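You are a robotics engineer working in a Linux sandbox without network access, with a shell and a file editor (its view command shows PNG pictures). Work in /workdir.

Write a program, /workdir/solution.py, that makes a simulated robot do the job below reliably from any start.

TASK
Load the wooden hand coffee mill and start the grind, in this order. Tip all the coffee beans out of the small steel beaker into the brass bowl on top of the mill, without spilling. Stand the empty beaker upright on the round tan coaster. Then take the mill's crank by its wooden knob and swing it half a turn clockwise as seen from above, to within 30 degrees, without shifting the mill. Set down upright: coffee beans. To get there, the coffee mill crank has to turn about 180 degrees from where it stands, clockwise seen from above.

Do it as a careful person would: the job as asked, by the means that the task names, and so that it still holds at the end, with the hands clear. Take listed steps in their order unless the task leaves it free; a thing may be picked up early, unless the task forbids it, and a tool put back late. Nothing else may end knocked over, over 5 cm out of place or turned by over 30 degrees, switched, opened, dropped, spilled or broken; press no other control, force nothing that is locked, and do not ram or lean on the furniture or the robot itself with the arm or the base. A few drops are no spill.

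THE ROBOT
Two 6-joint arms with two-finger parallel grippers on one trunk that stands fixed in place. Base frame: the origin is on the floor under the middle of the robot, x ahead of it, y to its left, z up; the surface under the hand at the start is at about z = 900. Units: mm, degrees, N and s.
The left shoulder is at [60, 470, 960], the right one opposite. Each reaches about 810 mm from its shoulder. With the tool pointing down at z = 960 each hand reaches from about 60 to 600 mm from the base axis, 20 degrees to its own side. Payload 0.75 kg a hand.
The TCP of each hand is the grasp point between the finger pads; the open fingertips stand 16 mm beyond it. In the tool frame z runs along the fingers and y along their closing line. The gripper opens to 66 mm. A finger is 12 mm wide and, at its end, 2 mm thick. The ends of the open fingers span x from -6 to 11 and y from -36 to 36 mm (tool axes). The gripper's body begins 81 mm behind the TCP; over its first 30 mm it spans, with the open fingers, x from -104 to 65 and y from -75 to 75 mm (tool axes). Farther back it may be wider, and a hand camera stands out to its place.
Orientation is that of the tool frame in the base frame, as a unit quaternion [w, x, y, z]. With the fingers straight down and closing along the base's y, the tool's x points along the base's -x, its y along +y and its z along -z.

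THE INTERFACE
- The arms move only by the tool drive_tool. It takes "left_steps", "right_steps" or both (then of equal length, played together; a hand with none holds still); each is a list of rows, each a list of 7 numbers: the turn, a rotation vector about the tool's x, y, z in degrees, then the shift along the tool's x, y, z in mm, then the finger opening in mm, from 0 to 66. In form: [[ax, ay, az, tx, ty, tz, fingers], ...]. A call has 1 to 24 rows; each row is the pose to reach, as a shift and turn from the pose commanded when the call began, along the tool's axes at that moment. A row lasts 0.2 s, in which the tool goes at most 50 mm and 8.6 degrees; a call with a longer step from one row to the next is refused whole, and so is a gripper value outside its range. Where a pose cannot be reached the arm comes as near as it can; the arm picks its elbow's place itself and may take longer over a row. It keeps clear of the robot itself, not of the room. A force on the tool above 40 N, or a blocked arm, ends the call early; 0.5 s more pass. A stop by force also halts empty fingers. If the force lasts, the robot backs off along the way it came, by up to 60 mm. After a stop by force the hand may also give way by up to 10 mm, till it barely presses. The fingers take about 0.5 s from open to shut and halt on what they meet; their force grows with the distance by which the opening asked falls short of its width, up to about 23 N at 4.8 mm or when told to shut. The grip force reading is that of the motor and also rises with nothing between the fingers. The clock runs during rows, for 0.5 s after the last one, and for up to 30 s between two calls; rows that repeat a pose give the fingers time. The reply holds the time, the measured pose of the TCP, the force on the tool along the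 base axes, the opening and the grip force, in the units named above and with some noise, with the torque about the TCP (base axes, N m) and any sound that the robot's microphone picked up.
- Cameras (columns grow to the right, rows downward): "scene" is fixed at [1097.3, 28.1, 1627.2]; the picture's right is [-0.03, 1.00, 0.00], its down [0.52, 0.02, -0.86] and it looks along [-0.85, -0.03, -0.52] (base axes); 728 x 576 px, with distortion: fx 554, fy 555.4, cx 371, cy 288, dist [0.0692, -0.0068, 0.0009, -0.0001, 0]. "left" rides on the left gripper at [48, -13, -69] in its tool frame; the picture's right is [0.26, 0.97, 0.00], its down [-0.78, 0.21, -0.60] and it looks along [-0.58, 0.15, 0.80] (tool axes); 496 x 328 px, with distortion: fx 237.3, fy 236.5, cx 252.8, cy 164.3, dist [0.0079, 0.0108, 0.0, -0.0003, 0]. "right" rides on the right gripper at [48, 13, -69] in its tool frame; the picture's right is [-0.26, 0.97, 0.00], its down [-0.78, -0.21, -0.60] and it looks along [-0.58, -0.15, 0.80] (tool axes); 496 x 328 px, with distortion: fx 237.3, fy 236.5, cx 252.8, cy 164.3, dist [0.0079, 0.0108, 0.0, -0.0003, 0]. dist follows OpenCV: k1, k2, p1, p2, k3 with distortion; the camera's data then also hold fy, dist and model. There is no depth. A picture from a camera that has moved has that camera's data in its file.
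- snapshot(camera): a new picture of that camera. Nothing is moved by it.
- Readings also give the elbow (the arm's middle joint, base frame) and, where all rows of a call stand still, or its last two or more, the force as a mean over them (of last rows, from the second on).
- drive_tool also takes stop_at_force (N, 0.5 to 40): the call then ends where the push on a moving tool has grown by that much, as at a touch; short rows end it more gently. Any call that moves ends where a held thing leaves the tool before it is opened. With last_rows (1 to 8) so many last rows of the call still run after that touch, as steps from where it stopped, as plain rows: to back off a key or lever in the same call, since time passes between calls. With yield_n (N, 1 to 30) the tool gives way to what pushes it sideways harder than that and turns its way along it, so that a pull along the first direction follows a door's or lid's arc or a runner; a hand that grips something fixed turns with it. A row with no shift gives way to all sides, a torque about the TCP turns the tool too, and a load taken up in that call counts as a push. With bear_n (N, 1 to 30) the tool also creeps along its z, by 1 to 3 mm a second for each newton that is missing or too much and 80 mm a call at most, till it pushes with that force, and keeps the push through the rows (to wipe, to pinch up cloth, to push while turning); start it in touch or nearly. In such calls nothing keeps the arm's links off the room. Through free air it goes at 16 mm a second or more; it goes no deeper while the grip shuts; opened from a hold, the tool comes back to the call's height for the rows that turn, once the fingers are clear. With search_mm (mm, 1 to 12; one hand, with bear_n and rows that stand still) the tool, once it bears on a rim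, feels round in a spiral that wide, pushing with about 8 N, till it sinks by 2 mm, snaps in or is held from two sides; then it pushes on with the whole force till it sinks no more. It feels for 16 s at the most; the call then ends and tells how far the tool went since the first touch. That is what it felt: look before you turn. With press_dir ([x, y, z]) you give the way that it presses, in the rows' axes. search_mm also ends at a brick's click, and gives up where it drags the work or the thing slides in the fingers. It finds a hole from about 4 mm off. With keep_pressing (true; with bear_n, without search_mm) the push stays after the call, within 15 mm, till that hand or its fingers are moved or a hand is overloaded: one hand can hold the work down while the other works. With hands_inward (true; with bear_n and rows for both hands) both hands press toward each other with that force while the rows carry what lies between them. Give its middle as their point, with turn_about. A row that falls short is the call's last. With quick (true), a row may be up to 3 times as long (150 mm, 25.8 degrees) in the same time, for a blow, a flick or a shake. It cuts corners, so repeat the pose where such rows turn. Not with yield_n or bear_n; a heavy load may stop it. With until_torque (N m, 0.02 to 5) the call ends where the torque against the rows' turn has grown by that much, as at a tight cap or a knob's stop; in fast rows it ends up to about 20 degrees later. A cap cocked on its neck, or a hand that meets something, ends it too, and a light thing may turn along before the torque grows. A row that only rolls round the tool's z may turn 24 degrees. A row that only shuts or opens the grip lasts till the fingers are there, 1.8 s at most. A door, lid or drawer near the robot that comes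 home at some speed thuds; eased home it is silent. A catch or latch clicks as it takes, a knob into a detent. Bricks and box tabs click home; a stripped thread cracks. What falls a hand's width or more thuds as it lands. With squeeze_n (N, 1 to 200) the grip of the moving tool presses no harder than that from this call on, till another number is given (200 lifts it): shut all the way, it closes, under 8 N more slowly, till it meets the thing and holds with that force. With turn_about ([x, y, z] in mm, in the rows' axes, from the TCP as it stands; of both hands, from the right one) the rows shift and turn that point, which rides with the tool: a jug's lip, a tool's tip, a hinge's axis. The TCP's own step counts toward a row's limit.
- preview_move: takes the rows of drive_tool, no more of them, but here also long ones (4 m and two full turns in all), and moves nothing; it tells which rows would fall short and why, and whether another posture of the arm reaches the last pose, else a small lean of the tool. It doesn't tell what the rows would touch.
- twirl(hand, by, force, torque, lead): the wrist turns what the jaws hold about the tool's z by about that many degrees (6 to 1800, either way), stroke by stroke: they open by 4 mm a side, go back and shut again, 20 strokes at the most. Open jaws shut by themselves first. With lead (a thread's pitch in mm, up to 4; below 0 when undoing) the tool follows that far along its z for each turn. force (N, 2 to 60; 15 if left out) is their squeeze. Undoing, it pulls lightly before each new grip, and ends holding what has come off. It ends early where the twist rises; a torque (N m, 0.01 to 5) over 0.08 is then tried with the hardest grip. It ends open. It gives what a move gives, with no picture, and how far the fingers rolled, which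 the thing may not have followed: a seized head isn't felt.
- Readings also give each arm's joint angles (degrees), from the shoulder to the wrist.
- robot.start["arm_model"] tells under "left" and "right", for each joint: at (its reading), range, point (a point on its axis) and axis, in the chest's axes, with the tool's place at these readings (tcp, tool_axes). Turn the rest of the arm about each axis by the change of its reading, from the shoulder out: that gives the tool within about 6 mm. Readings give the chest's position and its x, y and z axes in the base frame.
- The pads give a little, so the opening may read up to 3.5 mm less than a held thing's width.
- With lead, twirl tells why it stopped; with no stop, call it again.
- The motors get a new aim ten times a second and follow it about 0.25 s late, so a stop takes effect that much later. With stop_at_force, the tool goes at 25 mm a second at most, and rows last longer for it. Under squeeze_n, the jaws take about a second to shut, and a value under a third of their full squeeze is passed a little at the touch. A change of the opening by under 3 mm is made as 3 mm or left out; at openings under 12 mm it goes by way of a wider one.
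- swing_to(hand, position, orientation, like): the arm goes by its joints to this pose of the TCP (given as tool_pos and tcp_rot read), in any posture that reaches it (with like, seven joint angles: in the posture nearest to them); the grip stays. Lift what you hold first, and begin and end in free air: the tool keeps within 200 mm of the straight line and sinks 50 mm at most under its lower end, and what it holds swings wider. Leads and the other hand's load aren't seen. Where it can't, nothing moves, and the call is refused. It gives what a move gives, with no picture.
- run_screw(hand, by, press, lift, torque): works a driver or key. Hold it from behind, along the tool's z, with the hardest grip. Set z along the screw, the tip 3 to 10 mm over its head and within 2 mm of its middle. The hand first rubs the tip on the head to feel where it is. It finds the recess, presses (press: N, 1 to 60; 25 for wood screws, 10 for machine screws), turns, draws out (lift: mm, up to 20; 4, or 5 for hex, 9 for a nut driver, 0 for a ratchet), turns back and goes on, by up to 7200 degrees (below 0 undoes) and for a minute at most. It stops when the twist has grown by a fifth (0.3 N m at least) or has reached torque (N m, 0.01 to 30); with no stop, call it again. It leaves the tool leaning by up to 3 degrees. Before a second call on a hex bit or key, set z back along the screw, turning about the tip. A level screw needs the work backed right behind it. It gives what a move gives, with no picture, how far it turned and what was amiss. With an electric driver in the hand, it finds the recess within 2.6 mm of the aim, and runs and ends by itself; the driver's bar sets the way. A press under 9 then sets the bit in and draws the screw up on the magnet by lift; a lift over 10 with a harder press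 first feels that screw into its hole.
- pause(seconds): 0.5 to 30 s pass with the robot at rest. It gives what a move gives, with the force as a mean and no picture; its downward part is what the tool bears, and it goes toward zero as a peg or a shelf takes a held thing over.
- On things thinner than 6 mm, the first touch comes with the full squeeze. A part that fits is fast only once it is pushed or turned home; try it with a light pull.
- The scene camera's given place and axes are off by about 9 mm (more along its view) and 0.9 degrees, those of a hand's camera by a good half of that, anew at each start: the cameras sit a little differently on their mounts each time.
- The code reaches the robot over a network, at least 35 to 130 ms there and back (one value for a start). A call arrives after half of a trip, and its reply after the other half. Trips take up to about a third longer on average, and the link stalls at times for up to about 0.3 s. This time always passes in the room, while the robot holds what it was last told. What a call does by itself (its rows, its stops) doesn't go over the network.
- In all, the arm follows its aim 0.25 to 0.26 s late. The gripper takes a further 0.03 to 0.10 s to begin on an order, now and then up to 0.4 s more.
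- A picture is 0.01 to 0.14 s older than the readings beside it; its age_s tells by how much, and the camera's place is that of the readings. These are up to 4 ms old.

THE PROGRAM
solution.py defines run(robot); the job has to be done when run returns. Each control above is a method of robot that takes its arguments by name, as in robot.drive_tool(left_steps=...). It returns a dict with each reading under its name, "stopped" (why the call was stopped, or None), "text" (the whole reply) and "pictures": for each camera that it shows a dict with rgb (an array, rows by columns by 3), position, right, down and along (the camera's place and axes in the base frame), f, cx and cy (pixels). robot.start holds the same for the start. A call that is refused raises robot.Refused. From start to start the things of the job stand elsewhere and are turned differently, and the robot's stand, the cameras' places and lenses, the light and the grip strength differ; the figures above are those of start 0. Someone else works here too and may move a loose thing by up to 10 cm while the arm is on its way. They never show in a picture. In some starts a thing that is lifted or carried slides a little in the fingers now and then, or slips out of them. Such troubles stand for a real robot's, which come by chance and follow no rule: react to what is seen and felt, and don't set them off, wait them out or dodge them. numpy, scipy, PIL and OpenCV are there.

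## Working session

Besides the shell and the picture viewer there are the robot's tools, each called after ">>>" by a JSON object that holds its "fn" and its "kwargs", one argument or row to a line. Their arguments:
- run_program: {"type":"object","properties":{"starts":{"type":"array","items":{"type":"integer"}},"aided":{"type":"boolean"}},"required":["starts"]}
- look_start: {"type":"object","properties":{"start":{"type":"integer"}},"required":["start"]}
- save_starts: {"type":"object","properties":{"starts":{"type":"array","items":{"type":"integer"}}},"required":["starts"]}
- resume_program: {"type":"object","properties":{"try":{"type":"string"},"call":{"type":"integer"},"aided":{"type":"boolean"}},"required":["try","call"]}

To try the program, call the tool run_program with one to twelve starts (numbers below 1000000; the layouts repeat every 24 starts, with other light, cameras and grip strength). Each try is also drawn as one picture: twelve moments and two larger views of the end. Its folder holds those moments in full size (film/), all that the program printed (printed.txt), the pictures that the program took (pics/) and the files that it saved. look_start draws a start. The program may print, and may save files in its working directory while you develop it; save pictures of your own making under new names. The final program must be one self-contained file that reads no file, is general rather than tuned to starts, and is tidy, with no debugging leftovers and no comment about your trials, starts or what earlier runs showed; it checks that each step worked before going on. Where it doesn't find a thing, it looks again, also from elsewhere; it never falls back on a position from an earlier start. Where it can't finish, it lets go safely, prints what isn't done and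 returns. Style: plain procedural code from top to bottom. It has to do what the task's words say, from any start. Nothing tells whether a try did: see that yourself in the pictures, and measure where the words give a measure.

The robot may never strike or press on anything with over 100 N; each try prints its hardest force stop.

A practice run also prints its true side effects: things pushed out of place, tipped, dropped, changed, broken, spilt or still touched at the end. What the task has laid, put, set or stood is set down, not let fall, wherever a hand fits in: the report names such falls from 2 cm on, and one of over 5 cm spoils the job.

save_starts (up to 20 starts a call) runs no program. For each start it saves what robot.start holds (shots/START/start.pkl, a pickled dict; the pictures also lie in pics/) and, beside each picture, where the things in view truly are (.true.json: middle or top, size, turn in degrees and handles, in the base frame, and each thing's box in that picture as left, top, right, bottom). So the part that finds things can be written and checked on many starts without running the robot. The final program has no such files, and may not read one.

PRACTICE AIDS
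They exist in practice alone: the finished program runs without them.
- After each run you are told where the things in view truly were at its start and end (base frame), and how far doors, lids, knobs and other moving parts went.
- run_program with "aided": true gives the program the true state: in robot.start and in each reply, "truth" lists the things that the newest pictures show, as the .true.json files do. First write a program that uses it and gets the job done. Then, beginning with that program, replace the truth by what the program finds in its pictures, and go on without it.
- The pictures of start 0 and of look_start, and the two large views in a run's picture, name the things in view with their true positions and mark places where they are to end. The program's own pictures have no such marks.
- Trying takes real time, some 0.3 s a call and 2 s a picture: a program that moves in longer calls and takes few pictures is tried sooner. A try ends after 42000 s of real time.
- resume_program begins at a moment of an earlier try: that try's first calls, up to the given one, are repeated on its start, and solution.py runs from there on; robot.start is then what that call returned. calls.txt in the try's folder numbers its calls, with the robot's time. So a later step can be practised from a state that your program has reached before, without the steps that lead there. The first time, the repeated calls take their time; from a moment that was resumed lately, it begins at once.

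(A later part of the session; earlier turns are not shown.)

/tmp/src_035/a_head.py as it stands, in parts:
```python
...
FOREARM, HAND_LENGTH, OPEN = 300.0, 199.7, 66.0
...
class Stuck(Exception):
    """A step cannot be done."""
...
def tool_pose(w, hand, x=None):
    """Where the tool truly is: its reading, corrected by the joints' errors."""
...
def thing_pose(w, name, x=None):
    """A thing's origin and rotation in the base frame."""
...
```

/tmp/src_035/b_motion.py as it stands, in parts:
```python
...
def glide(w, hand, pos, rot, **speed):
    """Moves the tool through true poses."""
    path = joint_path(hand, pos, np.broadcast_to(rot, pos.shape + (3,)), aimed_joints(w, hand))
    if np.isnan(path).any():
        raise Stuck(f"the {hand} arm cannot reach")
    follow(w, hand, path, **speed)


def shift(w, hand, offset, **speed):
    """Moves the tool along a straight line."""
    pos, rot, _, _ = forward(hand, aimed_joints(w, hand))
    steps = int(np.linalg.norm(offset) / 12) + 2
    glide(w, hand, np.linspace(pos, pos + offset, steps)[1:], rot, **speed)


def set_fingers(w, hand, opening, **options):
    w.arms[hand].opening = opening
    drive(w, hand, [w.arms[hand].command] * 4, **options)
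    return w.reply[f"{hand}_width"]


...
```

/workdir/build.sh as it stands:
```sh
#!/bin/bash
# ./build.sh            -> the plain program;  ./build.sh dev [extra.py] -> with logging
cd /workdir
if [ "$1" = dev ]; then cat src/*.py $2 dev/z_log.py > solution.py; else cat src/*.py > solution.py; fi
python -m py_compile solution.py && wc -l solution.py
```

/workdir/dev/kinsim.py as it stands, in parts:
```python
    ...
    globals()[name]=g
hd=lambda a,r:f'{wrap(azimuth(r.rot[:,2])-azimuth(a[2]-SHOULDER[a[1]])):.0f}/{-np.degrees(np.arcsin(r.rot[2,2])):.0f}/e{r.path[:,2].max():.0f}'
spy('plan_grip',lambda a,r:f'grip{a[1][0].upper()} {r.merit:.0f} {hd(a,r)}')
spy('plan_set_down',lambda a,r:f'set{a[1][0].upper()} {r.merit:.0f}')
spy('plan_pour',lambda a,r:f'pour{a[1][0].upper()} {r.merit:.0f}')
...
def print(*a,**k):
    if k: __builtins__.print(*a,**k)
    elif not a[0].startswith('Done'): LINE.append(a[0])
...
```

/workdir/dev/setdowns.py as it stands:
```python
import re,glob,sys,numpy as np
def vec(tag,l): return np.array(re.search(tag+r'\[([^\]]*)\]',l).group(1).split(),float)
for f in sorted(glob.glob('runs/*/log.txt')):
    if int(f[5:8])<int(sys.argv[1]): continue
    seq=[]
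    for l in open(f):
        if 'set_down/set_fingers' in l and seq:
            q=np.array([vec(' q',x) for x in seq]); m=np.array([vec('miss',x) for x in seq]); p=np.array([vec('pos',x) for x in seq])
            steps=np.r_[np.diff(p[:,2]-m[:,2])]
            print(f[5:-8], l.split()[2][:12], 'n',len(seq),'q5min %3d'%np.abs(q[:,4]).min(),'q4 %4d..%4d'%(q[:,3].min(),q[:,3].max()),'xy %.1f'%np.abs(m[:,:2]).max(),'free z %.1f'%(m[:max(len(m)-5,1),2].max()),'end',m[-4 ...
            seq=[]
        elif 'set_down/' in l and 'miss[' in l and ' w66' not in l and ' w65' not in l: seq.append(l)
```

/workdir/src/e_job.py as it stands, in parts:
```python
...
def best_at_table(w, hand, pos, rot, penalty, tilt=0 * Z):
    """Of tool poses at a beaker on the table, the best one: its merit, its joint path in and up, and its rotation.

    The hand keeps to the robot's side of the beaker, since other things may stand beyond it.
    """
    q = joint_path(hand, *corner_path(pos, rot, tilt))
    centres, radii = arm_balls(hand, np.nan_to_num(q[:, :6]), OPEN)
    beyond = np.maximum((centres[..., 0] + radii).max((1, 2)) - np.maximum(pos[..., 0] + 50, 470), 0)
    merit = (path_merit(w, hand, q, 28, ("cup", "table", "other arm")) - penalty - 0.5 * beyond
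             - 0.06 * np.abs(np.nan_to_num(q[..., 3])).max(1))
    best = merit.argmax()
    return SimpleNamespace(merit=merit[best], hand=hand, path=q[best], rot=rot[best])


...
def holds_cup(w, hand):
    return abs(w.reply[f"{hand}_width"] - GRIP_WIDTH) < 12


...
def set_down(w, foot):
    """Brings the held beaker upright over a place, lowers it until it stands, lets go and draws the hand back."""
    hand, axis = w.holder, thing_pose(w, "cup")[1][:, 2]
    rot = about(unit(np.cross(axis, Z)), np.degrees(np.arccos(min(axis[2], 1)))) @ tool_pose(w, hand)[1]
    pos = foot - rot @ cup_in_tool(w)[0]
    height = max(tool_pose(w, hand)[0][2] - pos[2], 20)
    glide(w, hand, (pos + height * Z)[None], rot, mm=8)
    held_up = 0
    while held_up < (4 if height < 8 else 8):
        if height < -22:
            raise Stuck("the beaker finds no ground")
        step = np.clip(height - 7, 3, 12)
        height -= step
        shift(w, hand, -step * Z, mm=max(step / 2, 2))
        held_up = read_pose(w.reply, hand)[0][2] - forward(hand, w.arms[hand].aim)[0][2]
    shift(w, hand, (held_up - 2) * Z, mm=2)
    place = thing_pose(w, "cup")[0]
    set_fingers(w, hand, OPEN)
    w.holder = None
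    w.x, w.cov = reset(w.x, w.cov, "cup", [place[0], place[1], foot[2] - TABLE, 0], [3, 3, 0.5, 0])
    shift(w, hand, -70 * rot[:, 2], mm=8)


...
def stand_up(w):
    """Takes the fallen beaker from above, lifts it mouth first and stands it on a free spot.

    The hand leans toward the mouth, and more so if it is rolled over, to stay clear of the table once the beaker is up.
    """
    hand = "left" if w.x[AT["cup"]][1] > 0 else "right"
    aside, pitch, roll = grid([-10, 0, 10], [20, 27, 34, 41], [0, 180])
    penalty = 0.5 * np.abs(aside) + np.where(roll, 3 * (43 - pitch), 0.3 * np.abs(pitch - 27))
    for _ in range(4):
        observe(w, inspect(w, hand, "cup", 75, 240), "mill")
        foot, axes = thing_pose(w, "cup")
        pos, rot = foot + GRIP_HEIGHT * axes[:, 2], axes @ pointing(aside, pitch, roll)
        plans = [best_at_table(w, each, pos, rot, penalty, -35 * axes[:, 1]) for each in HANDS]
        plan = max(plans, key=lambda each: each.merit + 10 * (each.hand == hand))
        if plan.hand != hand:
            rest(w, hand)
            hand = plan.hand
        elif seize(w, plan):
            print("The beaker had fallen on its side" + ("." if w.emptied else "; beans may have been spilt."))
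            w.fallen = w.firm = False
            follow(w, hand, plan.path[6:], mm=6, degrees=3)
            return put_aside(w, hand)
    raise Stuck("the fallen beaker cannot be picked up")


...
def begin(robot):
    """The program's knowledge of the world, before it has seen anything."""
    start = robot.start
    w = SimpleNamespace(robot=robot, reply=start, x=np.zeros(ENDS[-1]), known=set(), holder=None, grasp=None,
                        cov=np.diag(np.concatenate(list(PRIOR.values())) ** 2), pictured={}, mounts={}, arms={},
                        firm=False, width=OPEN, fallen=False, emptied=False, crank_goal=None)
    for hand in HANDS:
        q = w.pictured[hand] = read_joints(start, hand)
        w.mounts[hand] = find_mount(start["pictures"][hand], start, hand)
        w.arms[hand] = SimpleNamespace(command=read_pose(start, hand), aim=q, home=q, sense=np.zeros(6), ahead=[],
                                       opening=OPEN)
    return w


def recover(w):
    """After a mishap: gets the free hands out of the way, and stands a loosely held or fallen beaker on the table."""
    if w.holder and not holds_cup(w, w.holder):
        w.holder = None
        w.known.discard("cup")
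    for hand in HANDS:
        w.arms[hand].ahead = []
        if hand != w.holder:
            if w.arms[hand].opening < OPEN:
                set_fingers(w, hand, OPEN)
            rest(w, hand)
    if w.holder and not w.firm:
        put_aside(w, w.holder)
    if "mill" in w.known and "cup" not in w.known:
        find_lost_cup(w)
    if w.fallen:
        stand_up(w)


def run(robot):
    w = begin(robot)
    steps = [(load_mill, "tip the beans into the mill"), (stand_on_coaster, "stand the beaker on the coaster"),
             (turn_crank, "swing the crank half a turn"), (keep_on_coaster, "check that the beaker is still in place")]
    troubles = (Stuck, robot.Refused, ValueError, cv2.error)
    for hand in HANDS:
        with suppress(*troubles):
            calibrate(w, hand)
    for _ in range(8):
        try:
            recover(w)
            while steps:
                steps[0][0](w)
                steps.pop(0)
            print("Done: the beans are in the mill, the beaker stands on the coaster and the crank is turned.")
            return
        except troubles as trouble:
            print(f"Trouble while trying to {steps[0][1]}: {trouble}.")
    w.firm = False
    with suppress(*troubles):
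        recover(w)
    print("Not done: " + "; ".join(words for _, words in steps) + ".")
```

```bash
cd /workdir && python - <<'EOF'
p='src/e_job.py'; s=open(p).read()
old=s[s.index("    glide(w, hand, (pos + height * Z)[None], rot, mm=8)\n    held_up = 0"):s.index("    place = thing_pose(w, \"cup\")[0]\n    set_fingers(w, hand, OPEN)")]
new='''    glide(w, hand, (pos + height * Z)[None], rot, mm=8)
    held_up = 0
    while height > 7 or held_up < 4:
        if height < -22:
            raise Stuck("the beaker finds no ground")
        step = np.clip(height - 7, 3, 12)
        height -= step
        glide(w, hand, (pos + height * Z)[None], rot, mm=max(step / 2, 2))
        held_up = tool_pose(w, hand)[0][2] - pos[2] - height
    shift(w, hand, (held_up - 2) * Z, mm=2)
'''
s=s.replace(old,new)
old='''    The hand keeps to the robot's side of the beaker, since other things may stand beyond it.
    """'''
new='''    The hand keeps to the robot's side of the beaker, since other things may stand beyond it, and the wrist stays bent,
    since with a straight one the forearm rolls and takes the tool off its line.
    """'''
assert old in s; s=s.replace(old,new)
old='''             - 0.06 * np.abs(np.nan_to_num(q[..., 3])).max(1))
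    best = merit.argmax()
    return SimpleNamespace(merit=merit[best], hand=hand, path=q[best], rot=rot[best])'''
new='''             - 0.06 * np.abs(np.nan_to_num(q[..., 3])).max(1)
             - np.maximum(14 - np.abs(np.nan_to_num(q[..., 4])).min(1), 0))
    best = merit.argmax()
    return SimpleNamespace(merit=merit[best], hand=hand, path=q[best], rot=rot[best])'''
assert old in s; s=s.replace(old,new)
old='''    shift(w, hand, (held_up - 2) * Z, mm=2)
'''
new='''    glide(w, hand, (pos + (height + held_up - 2) * Z)[None], rot, mm=2)
'''
assert s.count(old)==1; s=s.replace(old,new)
open(p,'w').write(s)
EOF
sed -n 10,28p src/e_job.py; grep -n "def set_down" -A 22 src/e_job.py; awk 'length>120' src/*.py; ./build.sh && sed -i "s#/e{r.path\[:,2\].max():.0f}'#/e{r.path[:,2].max():.0f}/b{np.abs(r.path[:,4]).min():.0f}'#; s#f'set{a\[1\]\[0\].upper()} {r.merit:.0f}'#f'set{a[1][0].upper()} {r.merit:.0f}/b{np.abs(r.path[:,4]).min():.0f}'#" dev/kinsim.py && ./kin.sh > /tmp/kin_after.txt; cut -c1-260 /tmp/kin_after.txt
```

```text
def best_at_table(w, hand, pos, rot, penalty, tilt=0 * Z):
    """Of tool poses at a beaker on the table, the best one: its merit, its joint path in and up, and its rotation.

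    The hand keeps to the robot's side of the beaker, since other things may stand beyond it, and the wrist stays bent,
    since with a straight one the forearm rolls and takes the tool off its line.
    """
    q = joint_path(hand, *corner_path(pos, rot, tilt))
    centres, radii = arm_balls(hand, np.nan_to_num(q[:, :6]), OPEN)
    beyond = np.maximum((centres[..., 0] + radii).max((1, 2)) - np.maximum(pos[..., 0] + 50, 470), 0)
    merit = (path_merit(w, hand, q, 28, ("cup", "table", "other arm")) - penalty - 0.5 * beyond
             - 0.06 * np.abs(np.nan_to_num(q[..., 3])).max(1)
             - np.maximum(14 - np.abs(np.nan_to_num(q[..., 4])).min(1), 0))
    best = merit.argmax()
    return SimpleNamespace(merit=merit[best], hand=hand, path=q[best], rot=rot[best])


def plan_grip(w, hand, foot):
67:def set_down(w, foot):
68-    """Brings the held beaker upright over a place, lowers it until it stands, lets go and draws the hand back."""
69-    hand, axis = w.holder, thing_pose(w, "cup")[1][:, 2]
70-    rot = about(unit(np.cross(axis, Z)), np.degrees(np.arccos(min(axis[2], 1)))) @ tool_pose(w, hand)[1]
71-    pos = foot - rot @ cup_in_tool(w)[0]
72-    height = max(tool_pose(w, hand)[0][2] - pos[2], 20)
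73-    glide(w, hand, (pos + height * Z)[None], rot, mm=8)
74-    held_up = 0
75-    while height > 7 or held_up < 4:
76-        if height < -22:
77-            raise Stuck("the beaker finds no ground")
78-        step = np.clip(height - 7, 3, 12)
79-        height -= step
80-        glide(w, hand, (pos + height * Z)[None], rot, mm=max(step / 2, 2))
81-        held_up = tool_pose(w, hand)[0][2] - pos[2] - height
82-    glide(w, hand, (pos + (height + held_up - 2) * Z)[None], rot, mm=2)
83-    place = thing_pose(w, "cup")[0]
84-    set_fingers(w, hand, OPEN)
85-    w.holder = None
86-    w.x, w.cov = reset(w.x, w.cov, "cup", [place[0], place[1], foot[2] - TABLE, 0], [3, 3, 0.5, 0])
87-    shift(w, hand, -70 * rot[:, 2], mm=8)
88-
89-
1632 solution.py
0 gripR 24 -80/23/e102/b88|pourR 7|pourL -41||POUR -65/40/0 g7 q3 54|setR 22/b32|setL 25/b13|down@398,158|R15/45|R14/45|R13/44|R15/42 | gap 28 n 90
1 gripR 25 8/23/e130/b15|pourR 6|pourL -99||POUR -83/40/0 g7 q3 51|setR -158/bnan|setL 23/b89|aside@370,-125|down@370,-125|gripL 23 40/23/e75/b49|HO|setL 23/b89|setR -159/bnan|down@332,288|R14/36|R14/36|R13/54|R14/52 | gap 29 n 112
2 gripR 24 -64/23/e120/b76|pourR 6|pourL -28||POUR -51/40/0 g7 q3 56|setR 23/b44|setL 24/b14|down@418,123|R16/60|R14/59|R17/59 | gap 29 n 80
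3 gripR 24 -80/23/e101/b88|pourR 4|pourL -10||POUR -46/50/0 g6 q3 50|setR 23/b66|setL 23/b88|down@306,115|R13/36|R13/47|R13/46|R16/45 | gap 28 n 90
4 gripR 24 -80/23/e113/b88|pourR 3|pourL -7||POUR -48/40/0 g6 q3 56|setR 23/b26|setL 23/b88|down@374,183|R16/60|R14/59|R17/58 | gap 28 n 80
5 gripR 27 0/23/e147/b15|pourR -3|pourL -1||POUR -63/60/0 g7 q3 48|setR 22/b26|setL 23/b88|down@358,194|R15/60|R14/59|R17/56 | gap 33 n 80
6 gripR 25 -80/23/e128/b89|pourR 7|pourL -22||POUR -58/40/0 g7 q3 60|setR 24/b14|setL 25/b13|down@292,65|R16/60|R14/59|R16/59 | gap 28 n 79
7 gripR 26 0/23/e137/b13|pourR 7|pourL -67||POUR -75/40/0 g7 q3 67|setR 22/b55|setL 24/b14|down@377,112|R16/60|R15/60|R14/59 | gap 33 n 78
8 gripR 24 -72/23/e123/b83|pourR 7|pourL -89||POUR -83/30/0 g7 q3 56|setR 22/b66|setL 23/b16|down@410,50|R17/60|R15/60|R15/59 | gap 28 n 78
9 gripR 27 0/23/e140/b13|pourR -1|pourL -5||POUR -44/60/0 g4 q3 51|setR -159/bnan|setL 23/b17|aside@395,-125|down@395,-125|gripL 23 40/23/e71/b49|HO|setL 24/b17|setR -159/bnan|down@500,177|L12/36|L12/30|R12/41|R13/39|R15/38 | gap 31 n 125
10 gripR 24 -80/23/e101/b88|pourR 5|pourL -45|[swing r gap 7 ends 66 7]||POUR -50/60/0 g7 q3 68|setR 23/b26|setL 23/b16|[swing r gap 7 ends 7 124]|down@478,123|R8/36|R13/36|R13/52|R15/49 | gap 11 n 93
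11 gripR 24 -72/23/e110/b81|pourR 5|pourL -11||POUR -51/50/0 g7 q3 54|setR 24/b16|setL 23/b17|down@291,13|R13/45|R13/45|R13/44|R15/42 | gap 28 n 90
12 gripR 25 -80/23/e128/b89|pourR 6|pourL -48||POUR -68/30/0 g7 q3 50|setR -159/bnan|setL 23/b89|aside@370,125|down@370,125|gripL 28 0/23/e146/b15|HO|setL 23/b86|setR -159/bnan|down@312,261|R17/60|R15/60|R15/59 | gap 28 n 106
13 gripR 28 0/23/e143/b14|pourR 4|pourL -26||POUR -48/50/0 g6 q3 57|setR -159/bnan|setL 24/b13|aside@395,25|down@395,25|gripL 25 -8/23/e126/b14|HO|setL 25/b13|setR -159/bnan|down@445,233|R14/45|R13/45|R14/43|R16/41 | gap 32 n 114
14 gripR 25 -80/23/e124/b88|pourR 6|pourL -24||POUR -55/30/0 g7 q3 53|setR 20/b56|setL 25/b13|down@374,132|R16/60|R15/60|R16/59 | gap 28 n 80
15 gripR 24 -80/23/e122/b88|pourR 4|pourL -13||POUR -48/50/0 g6 q3 51|setR 23/b32|setL 24/b13|down@392,166|R13/36|R13/47|R13/46|R16/45 | gap 28 n 90
16 gripR 24 -80/23/e105/b88|pourR 6|pourL -16||POUR -61/50/0 g7 q3 51|setR 23/b72|setL 25/b13|down@321,89|R12/36|R13/48|R13/47|R15/45 | gap 28 n 88
17 gripR 24 -80/23/e122/b88|pourR 5|pourL -14||POUR -52/40/0 g7 q3 50|setR -21/b46|setL 22/b15|aside@395,75|down@395,75|gripL 25 8/23/e134/b16|HO|setL 24/b15|setR -22/b46|down@498,102|R16/60|R14/59|R17/58 | gap 28 n 103
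18 gripR 24 -80/23/e114/b88|pourR 5|pourL -13||POUR -48/60/0 g6 q3 54|setR -159/bnan|setL 22/b80|aside@395,-100|down@395,-100|gripL 24 48/23/e67/b59|HO|setL 23/b32|setR -159/bnan|down@416,217|L13/45|L13/35|L12/36|L13/36|L12/34 | gap 28 n 124
19 gripR 24 -80/23/e106/b88|pourR -29|pourL -0|aside@395,-150|down@395,-150|gripL 23 32/23/e73/b40|HO|pourL -0|pourR -29|?|aside@395,-25|up|POUR -110/50/0 g5 q3 44|setL 24/b88|setR 21/b26|down@331,205|L16/60|L16/61|L15/61 | gap 28 n 104
20 gripR 25 0/23/e136/b12|pourR 5|pourL -47||POUR -70/60/0 g7 q3 52|setR 23/b61|setL 23/b16|down@420,74|L7/22|R5/24|R12/23|R12/38|R12/37|R14/34 | gap 26 n 113
21 gripR 23 24/23/e146/b38|pourR 7|pourL -75||POUR -84/30/0 g7 q3 55|setR 21/b44|setL 22/b65|down@507,72|R17/60|R15/60|R15/59 | gap 31 n 77
22 gripR 25 -80/23/e123/b88|pourR 5|pourL -102||POUR -84/30/0 g7 q3 54|setR 22/b66|setL 23/b13|down@321,108|R16/60|R15/60|R14/59 | gap 28 n 79
23 gripR 24 -80/23/e104/b88|pourR 3|pourL -10||POUR -47/40/0 g6 q3 46|setR -7/b15|setL 24/b13|aside@395,100|down@395,100|gripL 27 0/23/e139/b13|HO|setL 25/b13|setR -8/b15|down@425,206|R15/45|R13/45|R14/43|R16/42 | gap 28 n 116
```

```bash
cd /workdir && ./build.sh dev
```

```text
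1695 solution.py
```

>>> {"fn": "run_program", "kwargs": {
  "starts": [126,71,30,11,0,20]
}}

```text
start 126: the program ran to its end; ended at 247 s after 155 calls; force stops 0; side effects: none; picture: runs/041_start126/film.png
truly, at the start (base frame, mm): coffee bean cup middle [306.0, -332.0, 943.0], turned -32.0 degrees; coffee mill middle [450.0, -64.0, 992.0], turned 84.0 degrees; coaster middle [292.0, 65.0, 903.0], turned -100.0 degrees; coffee mill crank middle [490.0, -26.0, 1113.0], turned to 40.0 degrees (shut 0.0, open 360.0); egg cup middle [330.0, -609.0, 924.0], turned 90.0 degrees; water jug middle [581.0, -442.0, 975.0], turned -100.0 degrees; wooden spoon middle [560.0, -690.0, 908.0], turned -87.0 degrees
truly, at the end (base frame, mm): coffee bean cup middle [294.0, 69.0, 950.0], turned 11.0 degrees; coffee mill middle [450.0, -64.0, 992.0], turned 83.0 degrees; coaster middle [292.0, 65.0, 904.0], turned -100.0 degrees; coffee mill crank middle [414.0, -105.0, 1114.0], turned to 214.4 degrees (shut 0.0, open 360.0); egg cup middle [330.0, -609.0, 924.0], turned 90.0 degrees; water jug middle [581.0, -442.0, 975.0], turned -100.0 degrees; wooden spoon middle [560.0, -690.0, 908.0], turned -87.0 degrees
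truly, parts that move: coffee mill crank turns from 0 (shut) to 360 (open) degrees: 40 at the start, 40 to 214.4 on the way, 214.4 at the end; soda maker button slides from 0 (shut) to 12 (open) mm: -0 at the start, -0 to -0 on the way, -0 at the end; kitchen scale tare button slides from 0 (shut) to 2 (open) mm: -0 at the start, -0 to -0 on the way, -0 at the end
Done: the beans are in the mill, the beaker stands on the coaster and the crank is turned.

start 71: the program ran to its end; ended at 347 s after 217 calls; force stops 0; side effects: none; picture: runs/041_start71/film.png
truly, at the start (base frame, mm): coffee bean cup middle [312.0, -156.0, 943.0], turned 86.0 degrees; coffee mill middle [476.0, -47.0, 992.0], turned 72.0 degrees; coaster middle [425.0, 206.0, 903.0], turned 33.0 degrees; coffee mill crank middle [522.0, -18.0, 1113.0], turned to 40.0 degrees (shut 0.0, open 360.0); egg cup middle [278.0, -500.0, 924.0], turned 90.0 degrees; water jug middle [581.0, -392.0, 975.0], turned -100.0 degrees; kitchen scale tare button middle [569.0, 345.0, 919.0], slid to -0.0 (shut 0.0, open 2.0); wooden spoon middle [560.0, -640.0, 908.0], turned -87.0 degrees; kitchen scale middle [655.0, 400.0, 909.0], turned -90.0 degrees
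truly, at the end (base frame, mm): coffee bean cup middle [424.0, 205.0, 950.0], turned 137.0 degrees; coffee mill middle [476.0, -47.0, 992.0], turned 72.0 degrees; coaster middle [425.0, 206.0, 904.0], turned 33.0 degrees; coffee mill crank middle [431.0, -78.0, 1113.0], turned to 216.5 degrees (shut 0.0, open 360.0); egg cup middle [278.0, -500.0, 924.0], turned 90.0 degrees; water jug middle [581.0, -392.0, 975.0], turned -100.0 degrees; kitchen scale tare button middle [569.0, 345.0, 919.0], slid to -0.0 (shut 0.0, open 2.0); wooden spoon middle [560.0, -640.0, 908.0], turned -87.0 degrees; kitchen scale middle [655.0, 400.0, 909.0], turned -90.0 degrees
truly, parts that move: coffee mill crank turns from 0 (shut) to 360 (open) degrees: 40 at the start, 39.9 to 216.5 on the way, 216.5 at the end; kitchen scale tare button slides from 0 (shut) to 2 (open) mm: -0 at the start, -0 to -0 on the way, -0 at the end; soda maker button slides from 0 (shut) to 12 (open) mm: -0 at the start, -0 to -0 on the way, -0 at the end
Done: the beans are in the mill, the beaker stands on the coaster and the crank is turned.

start 30: the program ran to its end; ended at 253 s after 156 calls; force stops 0; side effects: none; picture: runs/041_start30/film.png
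truly, at the start (base frame, mm): coffee bean cup middle [306.0, -332.0, 943.0], turned -32.0 degrees; coffee mill middle [450.0, -64.0, 992.0], turned 84.0 degrees; coaster middle [292.0, 65.0, 903.0], turned -100.0 degrees; coffee mill crank middle [490.0, -26.0, 1113.0], turned to 40.0 degrees (shut 0.0, open 360.0); egg cup middle [330.0, -609.0, 924.0], turned 90.0 degrees; water jug middle [581.0, -442.0, 975.0], turned -100.0 degrees; kitchen scale tare button middle [569.0, 295.0, 919.0], slid to -0.0 (shut 0.0, open 2.0); wooden spoon middle [560.0, -690.0, 908.0], turned -87.0 degrees
truly, at the end (base frame, mm): coffee bean cup middle [293.0, 68.0, 950.0], turned 11.0 degrees; coffee mill middle [450.0, -64.0, 992.0], turned 84.0 degrees; coaster middle [292.0, 65.0, 904.0], turned -100.0 degrees; coffee mill crank middle [415.0, -106.0, 1114.0], turned to 213.6 degrees (shut 0.0, open 360.0); egg cup middle [330.0, -609.0, 924.0], turned 90.0 degrees; water jug middle [581.0, -442.0, 975.0], turned -100.0 degrees; kitchen scale tare button middle [569.0, 295.0, 919.0], slid to -0.0 (shut 0.0, open 2.0); wooden spoon middle [560.0, -690.0, 908.0], turned -87.0 degrees; kitchen scale middle [655.0, 350.0, 909.0], turned -90.0 degrees
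truly, parts that move: coffee mill crank turns from 0 (shut) to 360 (open) degrees: 40 at the start, 40 to 213.6 on the way, 213.6 at the end; kitchen scale tare button slides from 0 (shut) to 2 (open) mm: -0 at the start, -0 to -0 on the way, -0 at the end; soda maker button slides from 0 (shut) to 12 (open) mm: -0 at the start, -0 to -0 on the way, -0 at the end
Done: the beans are in the mill, the beaker stands on the coaster and the crank is turned.

start 11: the program ran to its end; ended at 265 s after 170 calls; force stops 0; side effects: none; picture: runs/041_start11/film.png
truly, at the start (base frame, mm): coffee bean cup middle [462.0, -416.0, 943.0], turned 8.0 degrees; coffee mill middle [469.0, -15.0, 992.0], turned 79.0 degrees; coaster middle [291.0, 13.0, 903.0], turned -94.0 degrees; coffee mill crank middle [512.0, 19.0, 1113.0], turned to 40.0 degrees (shut 0.0, open 360.0); egg cup middle [330.0, -640.0, 924.0], turned 90.0 degrees; water jug middle [581.0, -442.0, 975.0], turned -100.0 degrees; wooden spoon middle [560.0, -690.0, 908.0], turned -87.0 degrees
truly, at the end (base frame, mm): coffee bean cup middle [286.0, 17.0, 950.0], turned 150.0 degrees; coffee mill middle [469.0, -15.0, 992.0], turned 79.0 degrees; coaster middle [291.0, 13.0, 904.0], turned -94.0 degrees; coffee mill crank middle [428.0, -51.0, 1114.0], turned to 217.5 degrees (shut 0.0, open 360.0); egg cup middle [330.0, -640.0, 924.0], turned 90.0 degrees; water jug middle [581.0, -442.0, 975.0], turned -100.0 degrees; wooden spoon middle [560.0, -690.0, 908.0], turned -87.0 degrees
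truly, parts that move: coffee mill crank turns from 0 (shut) to 360 (open) degrees: 40 at the start, 39.6 to 217.5 on the way, 217.5 at the end; kitchen scale tare button slides from 0 (shut) to 2 (open) mm: -0 at the start, -0 to -0 on the way, -0 at the end; soda maker button slides from 0 (shut) to 12 (open) mm: -0 at the start, -0 to -0 on the way, -0 at the end
Done: the beans are in the mill, the beaker stands on the coaster and the crank is turned.

start 0: the program ran to its end; ended at 473 s after 320 calls; force stops 0; side effects: something was spilt; picture: runs/041_start0/film.png
truly, at the start (base frame, mm): coffee bean cup middle [333.0, -164.0, 943.0], turned 158.0 degrees; coffee mill middle [470.0, -63.0, 992.0], turned 90.0 degrees; coaster middle [398.0, 158.0, 903.0], turned -1.0 degrees; coffee mill crank middle [505.0, -21.0, 1113.0], turned to 40.0 degrees (shut 0.0, open 360.0); egg cup middle [330.0, -613.0, 924.0], turned 90.0 degrees; water jug middle [581.0, -392.0, 975.0], turned -100.0 degrees; kitchen scale tare button middle [569.0, 345.0, 919.0], slid to -0.0 (shut 0.0, open 2.0); wooden spoon middle [560.0, -640.0, 908.0], turned -87.0 degrees; kitchen scale middle [655.0, 400.0, 909.0], turned -90.0 degrees
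truly, at the end (base frame, mm): coffee bean cup middle [398.0, 161.0, 950.0], turned -2.0 degrees; coffee mill middle [470.0, -63.0, 992.0], turned 90.0 degrees; coaster middle [398.0, 158.0, 904.0], turned -1.0 degrees; coffee mill crank middle [438.0, -107.0, 1114.0], turned to 215.7 degrees (shut 0.0, open 360.0); egg cup middle [330.0, -613.0, 924.0], turned 90.0 degrees; water jug middle [581.0, -392.0, 975.0], turned -100.0 degrees; kitchen scale tare button middle [569.0, 345.0, 919.0], slid to -0.0 (shut 0.0, open 2.0); wooden spoon middle [560.0, -640.0, 908.0], turned -87.0 degrees; kitchen scale middle [655.0, 400.0, 909.0], turned -90.0 degrees
truly, parts that move: coffee mill crank turns from 0 (shut) to 360 (open) degrees: 40 at the start, 40 to 215.7 on the way, 215.7 at the end; kitchen scale tare button slides from 0 (shut) to 2 (open) mm: -0 at the start, -0 to -0 on the way, -0 at the end; soda maker button slides from 0 (shut) to 12 (open) mm: -0 at the start, -0 to -0 on the way, -0 at the end
Trouble while trying to tip the beans into the mill: stopped (right hand): the held thing left the tool; the commanded pose is now the measured one.
The beaker had fallen on its side; beans may have been spilt.
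Done: the beans are in the mill, the beaker stands on the coaster and the crank is turned.

start 20: the program ran to its end; ended at 339 s after 204 calls; force stops 0; side effects: none; picture: runs/041_start20/film.png
truly, at the start (base frame, mm): coffee bean cup middle [490.0, -185.0, 943.0], turned -32.0 degrees; coffee mill middle [555.0, -50.0, 992.0], turned 90.0 degrees; coaster middle [420.0, 74.0, 903.0], turned -178.0 degrees; coffee mill crank middle [590.0, -8.0, 1113.0], turned to 40.0 degrees (shut 0.0, open 360.0); egg cup middle [415.0, -600.0, 924.0], turned 90.0 degrees; water jug middle [631.0, -492.0, 975.0], turned -100.0 degrees
truly, at the end (base frame, mm): coffee bean cup middle [418.0, 77.0, 950.0], turned -58.0 degrees; coffee mill middle [555.0, -50.0, 992.0], turned 90.0 degrees; coaster middle [420.0, 74.0, 904.0], turned -178.0 degrees; coffee mill crank middle [522.0, -93.0, 1114.0], turned to 217.7 degrees (shut 0.0, open 360.0); egg cup middle [415.0, -600.0, 924.0], turned 90.0 degrees; water jug middle [631.0, -492.0, 975.0], turned -100.0 degrees
truly, parts that move: coffee mill crank turns from 0 (shut) to 360 (open) degrees: 40 at the start, 40 to 217.7 on the way, 217.7 at the end; kitchen scale tare button slides from 0 (shut) to 2 (open) mm: -0 at the start, -0 to -0 on the way, -0 at the end; soda maker button slides from 0 (shut) to 12 (open) mm: -0 at the start, -0 to -0 on the way, -0 at the end
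Done: the beans are in the mill, the beaker stands on the coaster and the crank is turned.
```

```bash
cd /workdir && ./build.sh && ls runs | tail -7 && python dev/setdowns.py 41
```

```text
1632 solution.py
040_start126
041_start0
041_start11
041_start126
041_start20
041_start30
041_start71
041_start0 put_aside/se n 10 q5min  66 q4   74..  80 xy 2.8 free z -1.2 end [-0.3  2.5  4.8  2.3] small 4
041_start0 pick_cup/set n 8 q5min  34 q4   74..  86 xy 1.6 free z 0.9 end [0.5 1.7 4.7 1.7] small 4
041_start0 stand_on_coa n 11 q5min  36 q4  -51.. -41 xy 1.4 free z -1.0 end [-1.4  1.3  4.1  2.3] small 4
041_start11 stand_on_coa n 12 q5min  15 q4  -84.. -46 xy 1.7 free z 0.9 end [0.1 3.  5.8 2.1] small 5
041_start126 stand_on_coa n 12 q5min  82 q4  -56.. -54 xy 1.5 free z -0.9 end [0.4 3.3 6.4 2. ] small 5
041_start20 stand_on_coa n 10 q5min  61 q4  -72.. -67 xy 1.9 free z -1.3 end [-1.1  1.9  4.6  1.9] small 4
041_start30 stand_on_coa n 12 q5min  82 q4  -55.. -53 xy 1.4 free z -0.8 end [-1.2  1.   3.9  2. ] small 5
041_start71 put_aside/se n 10 q5min  62 q4  -77.. -73 xy 1.8 free z -1.3 end [-1.1  1.9  4.9  1.8] small 4
041_start71 stand_on_coa n 10 q5min  19 q4    2..   3 xy 2.2 free z 0.8 end [0.2 3.2 5.9 2.5] small 4
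```

```bash
cd /workdir && sed -n 14,75p runs/041_start0/log.txt | cut -c1-250
```

```text
      poor coaster q0.49 share0.58 surprise3
      poor coaster q0.52 share0.58 surprise3
      adopt coaster q0.92 share0.56 surprise1 at [397.7 157.2 900. ] moved [-1.2 -1.   0. ]  
10 t14.4 rest/travel/swing l n0 pos[ 302.1  472.3 1160. ] miss[ 0.2 -0.7  1.2] rot[-0.1 -0.  -0.3] q[  0 -19  90   1 109   2] F[12.  -1.2  9.2] w65.9 g0.1
11 t16.1 look/travel/swing r n0 pos[ 285.1 -230.5 1096.6] miss[0.8 0.3 0.9] rot[ 0.6 -0.3  0.2] q[ 42 -13  98   8  84  -8] F[2.2 1.  7.4] w65.9 g0.1
   picture 4 right pick_cup/inspect/look
      poor cup q0.29 share1.00 surprise2
      adopt cup q0.91 share1.00 surprise3 at [ 334.8 -164.7  900.1] moved [2.5 1.2 0.2]  
      adopt mill q0.57 share0.96 surprise3 at [471.7 -64.5 900. ] moved [ 0.5 -0.9  0. ]  0.4
14 t20.0 seize/travel/swing r n0 pos[ 285.5 -231.1 1096.3] miss[1.2 0.1 1.4] rot[ 0.3 -0.4 -0.1] q[ 45 -14  99   2  83  15] F[10.1  9.5  8.7] w65.9 g0.1
15 t22.0 seize/travel/swing r n0 pos[ 279.1 -139.7 1088.9] miss[-0.2 -0.2  0.1] rot[ 0.2  0.4 -0. ] q[ 81  17  83 -59 108 111] F[ -1.6 -17.   -4.8] w65.9 g0.1
16 t23.0 seize/travel/swing r n0 pos[ 278.7 -139.6  970.8] miss[-0.5  1.7  0. ] rot[ 0.8  0.4 -0.2] q[ 81  25  95 -55  98 129] F[0.9 4.5 5.6] w65.9 g0.1
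   picture 5 right pick_cup/seize/close_in
      poor cup q0.49 share1.00 surprise37
      poor cup q0.57 share1.00 surprise6
      adopt cup q0.92 share0.80 surprise1 at [ 335.8 -165.4  899.9] moved [ 0.3  1.1 -0. ]  
19 t25.9 seize/close_in/glide r n4 pos[ 302.9 -155.3  960.8] miss[0.4 1.9 0.1] rot[ 0.9 -0.1  0.6] q[ 77  25  98 -57  94 129] F[ 2.7 18.  -3.5] w65.9 g0.1
   picture 6 right pick_cup/seize/close_in
      poor cup q0.53 share0.89 surprise3
      adopt cup q0.97 share0.76 surprise0 at [ 335.7 -165.2  899.9] moved [-0.   0.1 -0. ]  
22 t29.2 seize/close_in/glide r n6 pos[ 334.6 -177.1  944.4] miss[-0.8  1.8 -0. ] rot[ 1.2 -0.   0.2] q[ 72  25 102 -60  89 131] F[ 2.5 13.6 -2.3] w65.9 g0.1
23 t30.7 pick_cup/seize/set_fingers r n4 pos[ 334.9 -177.5  944.1] miss[-0.5  1.4 -0.3] rot[1.  0.  0.4] q[ 72  25 102 -60  89 131] F[1.2 4.9 0. ] w54.7 g22.6
24 t32.1 pick_cup/shift/glide r n4 pos[ 335.3 -177.   962.9] miss[ 0.   1.7 -1.1] rot[0.1 0.2 0.2] q[ 72  23 101 -60  91 127] F[ -2.3  -3.4 -10.1] w54.7 g22.9
25 t33.8 pick_cup/shift/glide r n6 pos[ 334.7 -176.9  997.5] miss[-0.5  1.3 -0.7] rot[-0.   0.4  0.1] q[ 72  20  99 -60  94 122] F[-1.4 -2.6 -9.6] w54.7 g22.8
   picture 7 right take_cup/pick_cup/check_hold
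      adopt cup q0.90 share0.70 surprise0 at [ 336.4 -165.1  955. ] moved [0.3 0.2 0.1]  [ 0.1 -0.2 -0.2 -0.   0.5 -0. ]
28 t37.8 pour/travel/swing r n0 pos[ 334.8 -176.  1114.6] miss[-0.5  0.1 -1.1] rot[0.7 0.1 0.3] q[ 72  12  86 -62 102 104] F[2.1 6.5 6.7] w0.0 g18.3 stopped=stopped (right hand): the held thing left the tool; the commanded pose is now the measured st
29 t39.5 recover/set_fingers r n4 pos[ 334.7 -176.1 1114.1] miss[ 0.1 -0.4 -0.3] rot[ 0.2 -0.1 -0.2] q[ 72  12  86 -62 102 104] F[0.2 2.7 5. ] w65.9 g0.0
30 t41.7 rest/travel/swing r n0 pos[ 293.9 -466.  1158.9] miss[-0.5  0.7  1. ] rot[ 0.2 -0.1  0.3] q[ -1 -19  91   3 111   0] F[10.9  1.1  8.3] w65.9 g0.1
   picture 8 scene recover/find_lost_cup/find
      FAIL cup q0.29 share1.00 surprise0 at [ 335.7 -165.2  899.9] moved [0. 0. 0.]  
33 t44.6 look/travel/swing r n0 pos[ 314.8 -345.2 1186.7] miss[ 1.3 -0.8  0.5] rot[-0.2 -0.4 -0.3] q[  6 -15  86  30 105  43] F[-10.1  -3.  -11.1] w65.9 g0.1
   picture 9 right find_lost_cup/find/look
      FAIL cup q0.43 share0.61 surprise3 at [ 335.7 -165.2  899.9] moved [0. 0. 0.]  
36 t47.3 rest/travel/swing r n0 pos[ 294.2 -466.2 1159.2] miss[-0.2  0.5  1.3] rot[-0.1 -0.3  0. ] q[ -1 -19  91   2 111   1] F[11.   1.2  9.6] w65.9 g0.0
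37 t49.2 look/travel/swing r n0 pos[ 365.9 -147.  1182.9] miss[ 0.7 -0.2  0.6] rot[ 0.3 -0.3 -0.4] q[33  6 66 32 89 76] F[-14.   -9.9 -11. ] w65.9 g0.1
   picture 10 right find_lost_cup/find/look
      FAIL cup q0.31 share1.00 surprise1 at [ 335.7 -165.2  899.9] moved [0. 0. 0.]  
40 t52.2 rest/travel/swing r n0 pos[ 294.2 -466.7 1159.6] miss[-0.2  0.   1.7] rot[-0.2 -0.4  0.3] q[ -1 -19  91   2 110   0] F[10.8  0.7  9.2] w65.9 g0.1
41 t53.7 look/travel/swing l n0 pos[ 392.1  374.6 1186.1] miss[0.7 1.  0.7] rot[ 0.1 -0.5  0. ] q[ -2  -5  75 -25 102 -45] F[-13.8   1.5 -12.1] w65.9 g0.0
   picture 11 left find_lost_cup/find/look
      FAIL cup q0.40 share0.62 surprise1 at [ 335.7 -165.2  899.9] moved [0. 0. 0.]  
44 t56.4 rest/travel/swing l n0 pos[ 300.7  472.5 1159.7] miss[-0.2  0.7  0.9] rot[ 0.2 -0.3  0.3] q[ -1 -20  91   2 108   1] F[11.5 -0.4  8.9] w65.9 g0.1
45 t57.9 look/travel/swing l n0 pos[ 335.7  254.6 1186. ] miss[1.5 1.  0.6] rot[ 0.  -0.2  0.3] q[-24  -4  74 -25 102 -45] F[-12.4   6.4 -11.6] w65.9 g0.0
   picture 12 left find_lost_cup/find/look
      FAIL cup q0.32 share0.51 surprise1 at [ 335.7 -165.2  899.9] moved [0. 0. 0.]  
48 t60.6 rest/travel/swing l n0 pos[ 301.1  471.1 1160.1] miss[ 0.2 -0.7  1.3] rot[ 0.1 -0.4 -0.2] q[ -1 -20  91   2 109   1] F[12.5 -1.7  9.7] w65.9 g0.0
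49 t62.9 look/travel/swing l n0 pos[ 369.5   94.4 1182.7] miss[0.7 0.7 1.3] rot[-0.1 -0.3  0.2] q[ -42    5   69  -23   72 -104] F[-12.3  12.1 -11.5] w65.9 g0.1
   picture 13 left find_lost_cup/find/look
      FAIL cup q0.22 share0.67 surprise0 at [ 335.7 -165.2  899.9] moved [0. 0. 0.]  
52 t66.3 rest/travel/swing l n0 pos[ 301.1  472.4 1159.9] miss[0.2 0.6 1.1] rot[-0.  -0.3  0. ] q[  0 -20  91   1 109   2] F[12.  -1.7  9.4] w65.9 g0.2
53 t67.7 look/travel/swing r n0 pos[ 239.5 -380.5 1140.4] miss[ 0.7 -0.7  1.6] rot[-0.2 -0.6  0.1] q[ -1 -38 112  28  96  -1] F[6.4 0.1 9.4] w65.9 g0.0
   picture 14 right find_lost_cup/find/look
      FAIL cup q0.34 share1.00 surprise2 at [ 335.7 -165.2  899.9] moved [0. 0. 0.]  
56 t70.4 rest/travel/swing r n0 pos[ 294.1 -467.  1158.2] miss[-0.3 -0.3  0.3] rot[-0.1 -0.4 -0.4] q[ -1 -20  91   2 110   1] F[ -9.1   0.4 -12.2] w65.9 g0.0
57 t72.1 look/travel/swing r n0 pos[ 312.  -195.3 1140.5] miss[ 1.3 -0.1  0.7] rot[ 0.3 -0.2 -0.2] q[42 -6 83 10 88 -6] F[ -9.1  -9.5 -10.1] w65.9 g0.0
   picture 15 right find_lost_cup/find/look
      FAIL cup q0.00 share0.00 surprise0 at [ 335.7 -165.2  899.9] moved [0. 0. 0.]  
60 t75.0 rest/travel/swing r n0 pos[ 293.8 -466.8 1159.1] miss[-0.6 -0.1  1.2] rot[-0.1 -0.4 -0.2] q[ -1 -20  91   2 111   1] F[11.2 -0.2  8.7] w65.9 g0.1
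61 t76.3 look/travel/swing l n0 pos[ 308.2  391.2 1142.7] miss[0.9 0.3 1.2] rot[-0.1 -0.4 -0. ] q[-12 -28 102  -7  89   9] F[11.2 -1.8 11. ] w65.9 g0.0
   picture 16 left find_lost_cup/find/look
      FAIL cup q0.20 share0.62 surprise0 at [ 335.7 -165.2  899.9] moved [0. 0. 0.]  
```

View /workdir/runs/041_start0/film.png

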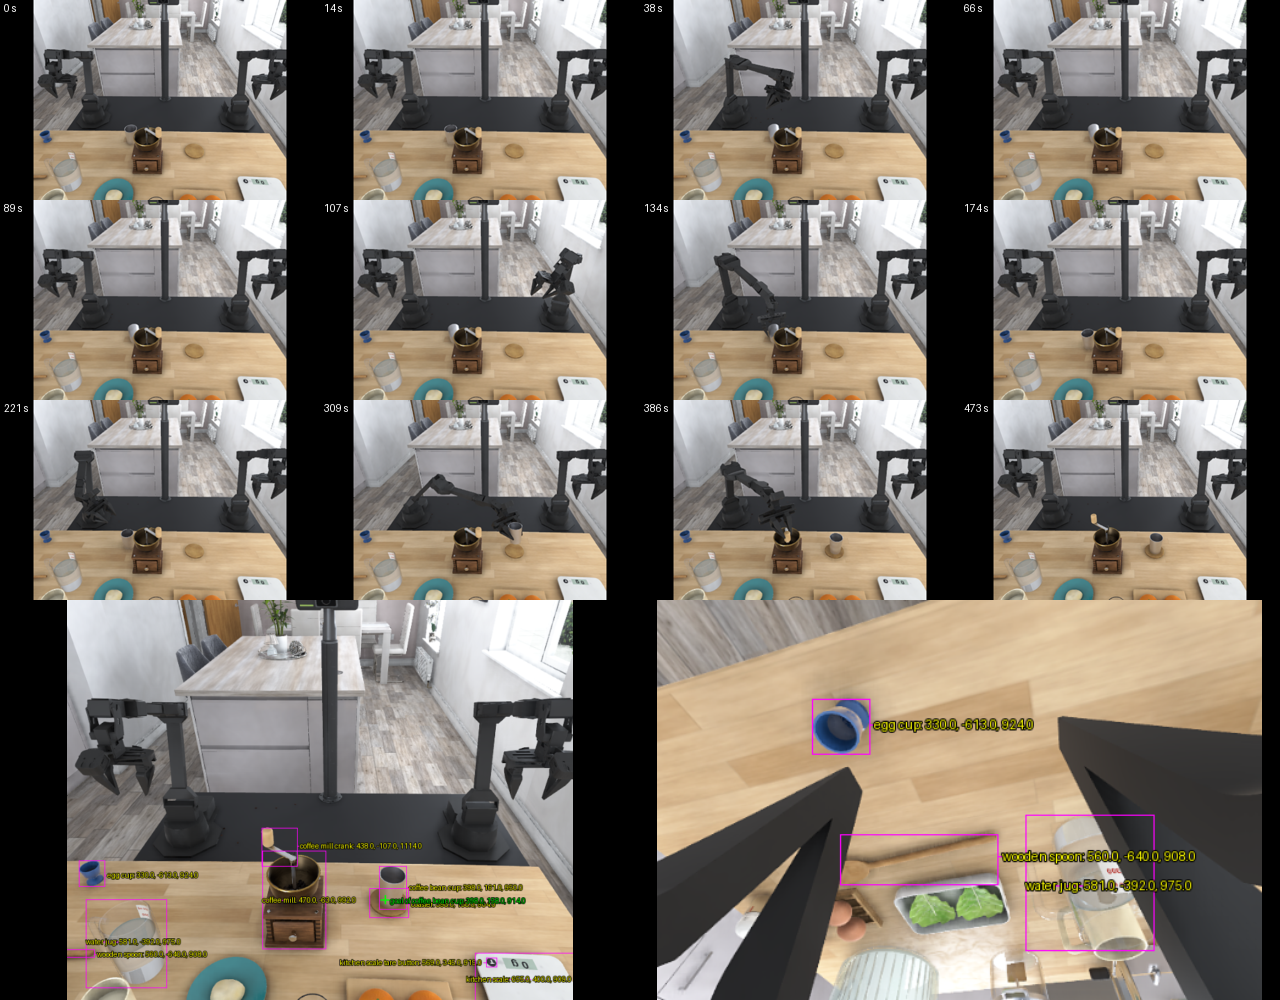

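```bash
cd /workdir && python - <<'EOF'
p='src/e_job.py'; s=open(p).read()
def sub(a,b):
    global s
    assert s.count(a)==1,a; s=s.replace(a,b)
sub('''            print("The beaker had fallen on its side" + ("." if w.emptied else "; beans may have been spilt."))
''','''            print("The beaker had fallen on its side.")
''')
sub('''    if w.holder and not holds_cup(w, w.holder):
        w.holder = None
''','''    if w.holder and not holds_cup(w, w.holder):
        w.holder, w.spilt = None, w.spilt or not w.emptied
''')
sub('''    if w.fallen:
        stand_up(w)
''','''    if w.fallen:
        w.spilt = w.spilt or not w.emptied
        stand_up(w)
''')
sub("fallen=False, emptied=False, crank_goal=None)","fallen=False, emptied=False, spilt=False, crank_goal=None)")
sub('''                steps.pop(0)
            print("Done: the beans are in the mill, the beaker stands on the coaster and the crank is turned.")
            return
        except troubles as trouble:
            print(f"Trouble while trying to {steps[0][1]}: {trouble}.")
    w.firm = False
    with suppress(*troubles):
        recover(w)
    print("Not done: " + "; ".join(words for _, words in steps) + ".")''','''                steps.pop(0)
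            print("Done: the beaker is emptied into the mill and stands on the coaster, and the crank is turned.")
            break
        except troubles as trouble:
            print(f"Trouble while trying to {steps[0][1]}: {trouble}.")
    else:
        w.firm = False
        with suppress(*troubles):
            recover(w)
        print("Not done: " + "; ".join(words for _, words in steps) + ".")
    if w.spilt:
        print("The beaker fell before it was empty, so beans may have been spilt.")''')
open(p,'w').write(s)
EOF
awk 'length>120' src/*.py; ./build.sh && tail -48 solution.py && cp solution.py /tmp/solution_042.py && rm -rf /tmp/src_042 && cp -r src /tmp/src_042 && python dev/kinsim.py 0 2 | cut -c1-200; python -m pyflakes solution.py 2>&1 | head
```

```text
1636 solution.py
    return w


def recover(w):
    """After a mishap: gets the free hands out of the way, and stands a loosely held or fallen beaker on the table."""
    if w.holder and not holds_cup(w, w.holder):
        w.holder, w.spilt = None, w.spilt or not w.emptied
        w.known.discard("cup")
    for hand in HANDS:
        w.arms[hand].ahead = []
        if hand != w.holder:
            if w.arms[hand].opening < OPEN:
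                set_fingers(w, hand, OPEN)
            rest(w, hand)
    if w.holder and not w.firm:
        put_aside(w, w.holder)
    if "mill" in w.known and "cup" not in w.known:
        find_lost_cup(w)
    if w.fallen:
        w.spilt = w.spilt or not w.emptied
        stand_up(w)


def run(robot):
    w = begin(robot)
    steps = [(load_mill, "tip the beans into the mill"), (stand_on_coaster, "stand the beaker on the coaster"),
             (turn_crank, "swing the crank half a turn"), (keep_on_coaster, "check that the beaker is still in place")]
    troubles = (Stuck, robot.Refused, ValueError, cv2.error)
    for hand in HANDS:
        with suppress(*troubles):
            calibrate(w, hand)
    for _ in range(8):
        try:
            recover(w)
            while steps:
                steps[0][0](w)
                steps.pop(0)
            print("Done: the beaker is emptied into the mill and stands on the coaster, and the crank is turned.")
            break
        except troubles as trouble:
            print(f"Trouble while trying to {steps[0][1]}: {trouble}.")
    else:
        w.firm = False
        with suppress(*troubles):
            recover(w)
        print("Not done: " + "; ".join(words for _, words in steps) + ".")
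    if w.spilt:
        print("The beaker fell before it was empty, so beans may have been spilt.")
0 gripR 24 -80/23/e102/b88|pourR 7|pourL -41||POUR -65/40/0 g7 q3 54|setR 22/b32|setL 25/b13|down@398,158|R15/45|R14/45|R13/44|R15/42 | gap 28 n 90
1 gripR 25 8/23/e130/b15|pourR 6|pourL -99||POUR -83/40/0 g7 q3 51|setR -158/bnan|setL 23/b89|aside@370,-125|down@370,-125|gripL 23 40/23/e75/b49|HO|setL 23/b89|setR -159/bnan|down@332,288|R14/36|R14/
python3.13: No module named pyflakes
```

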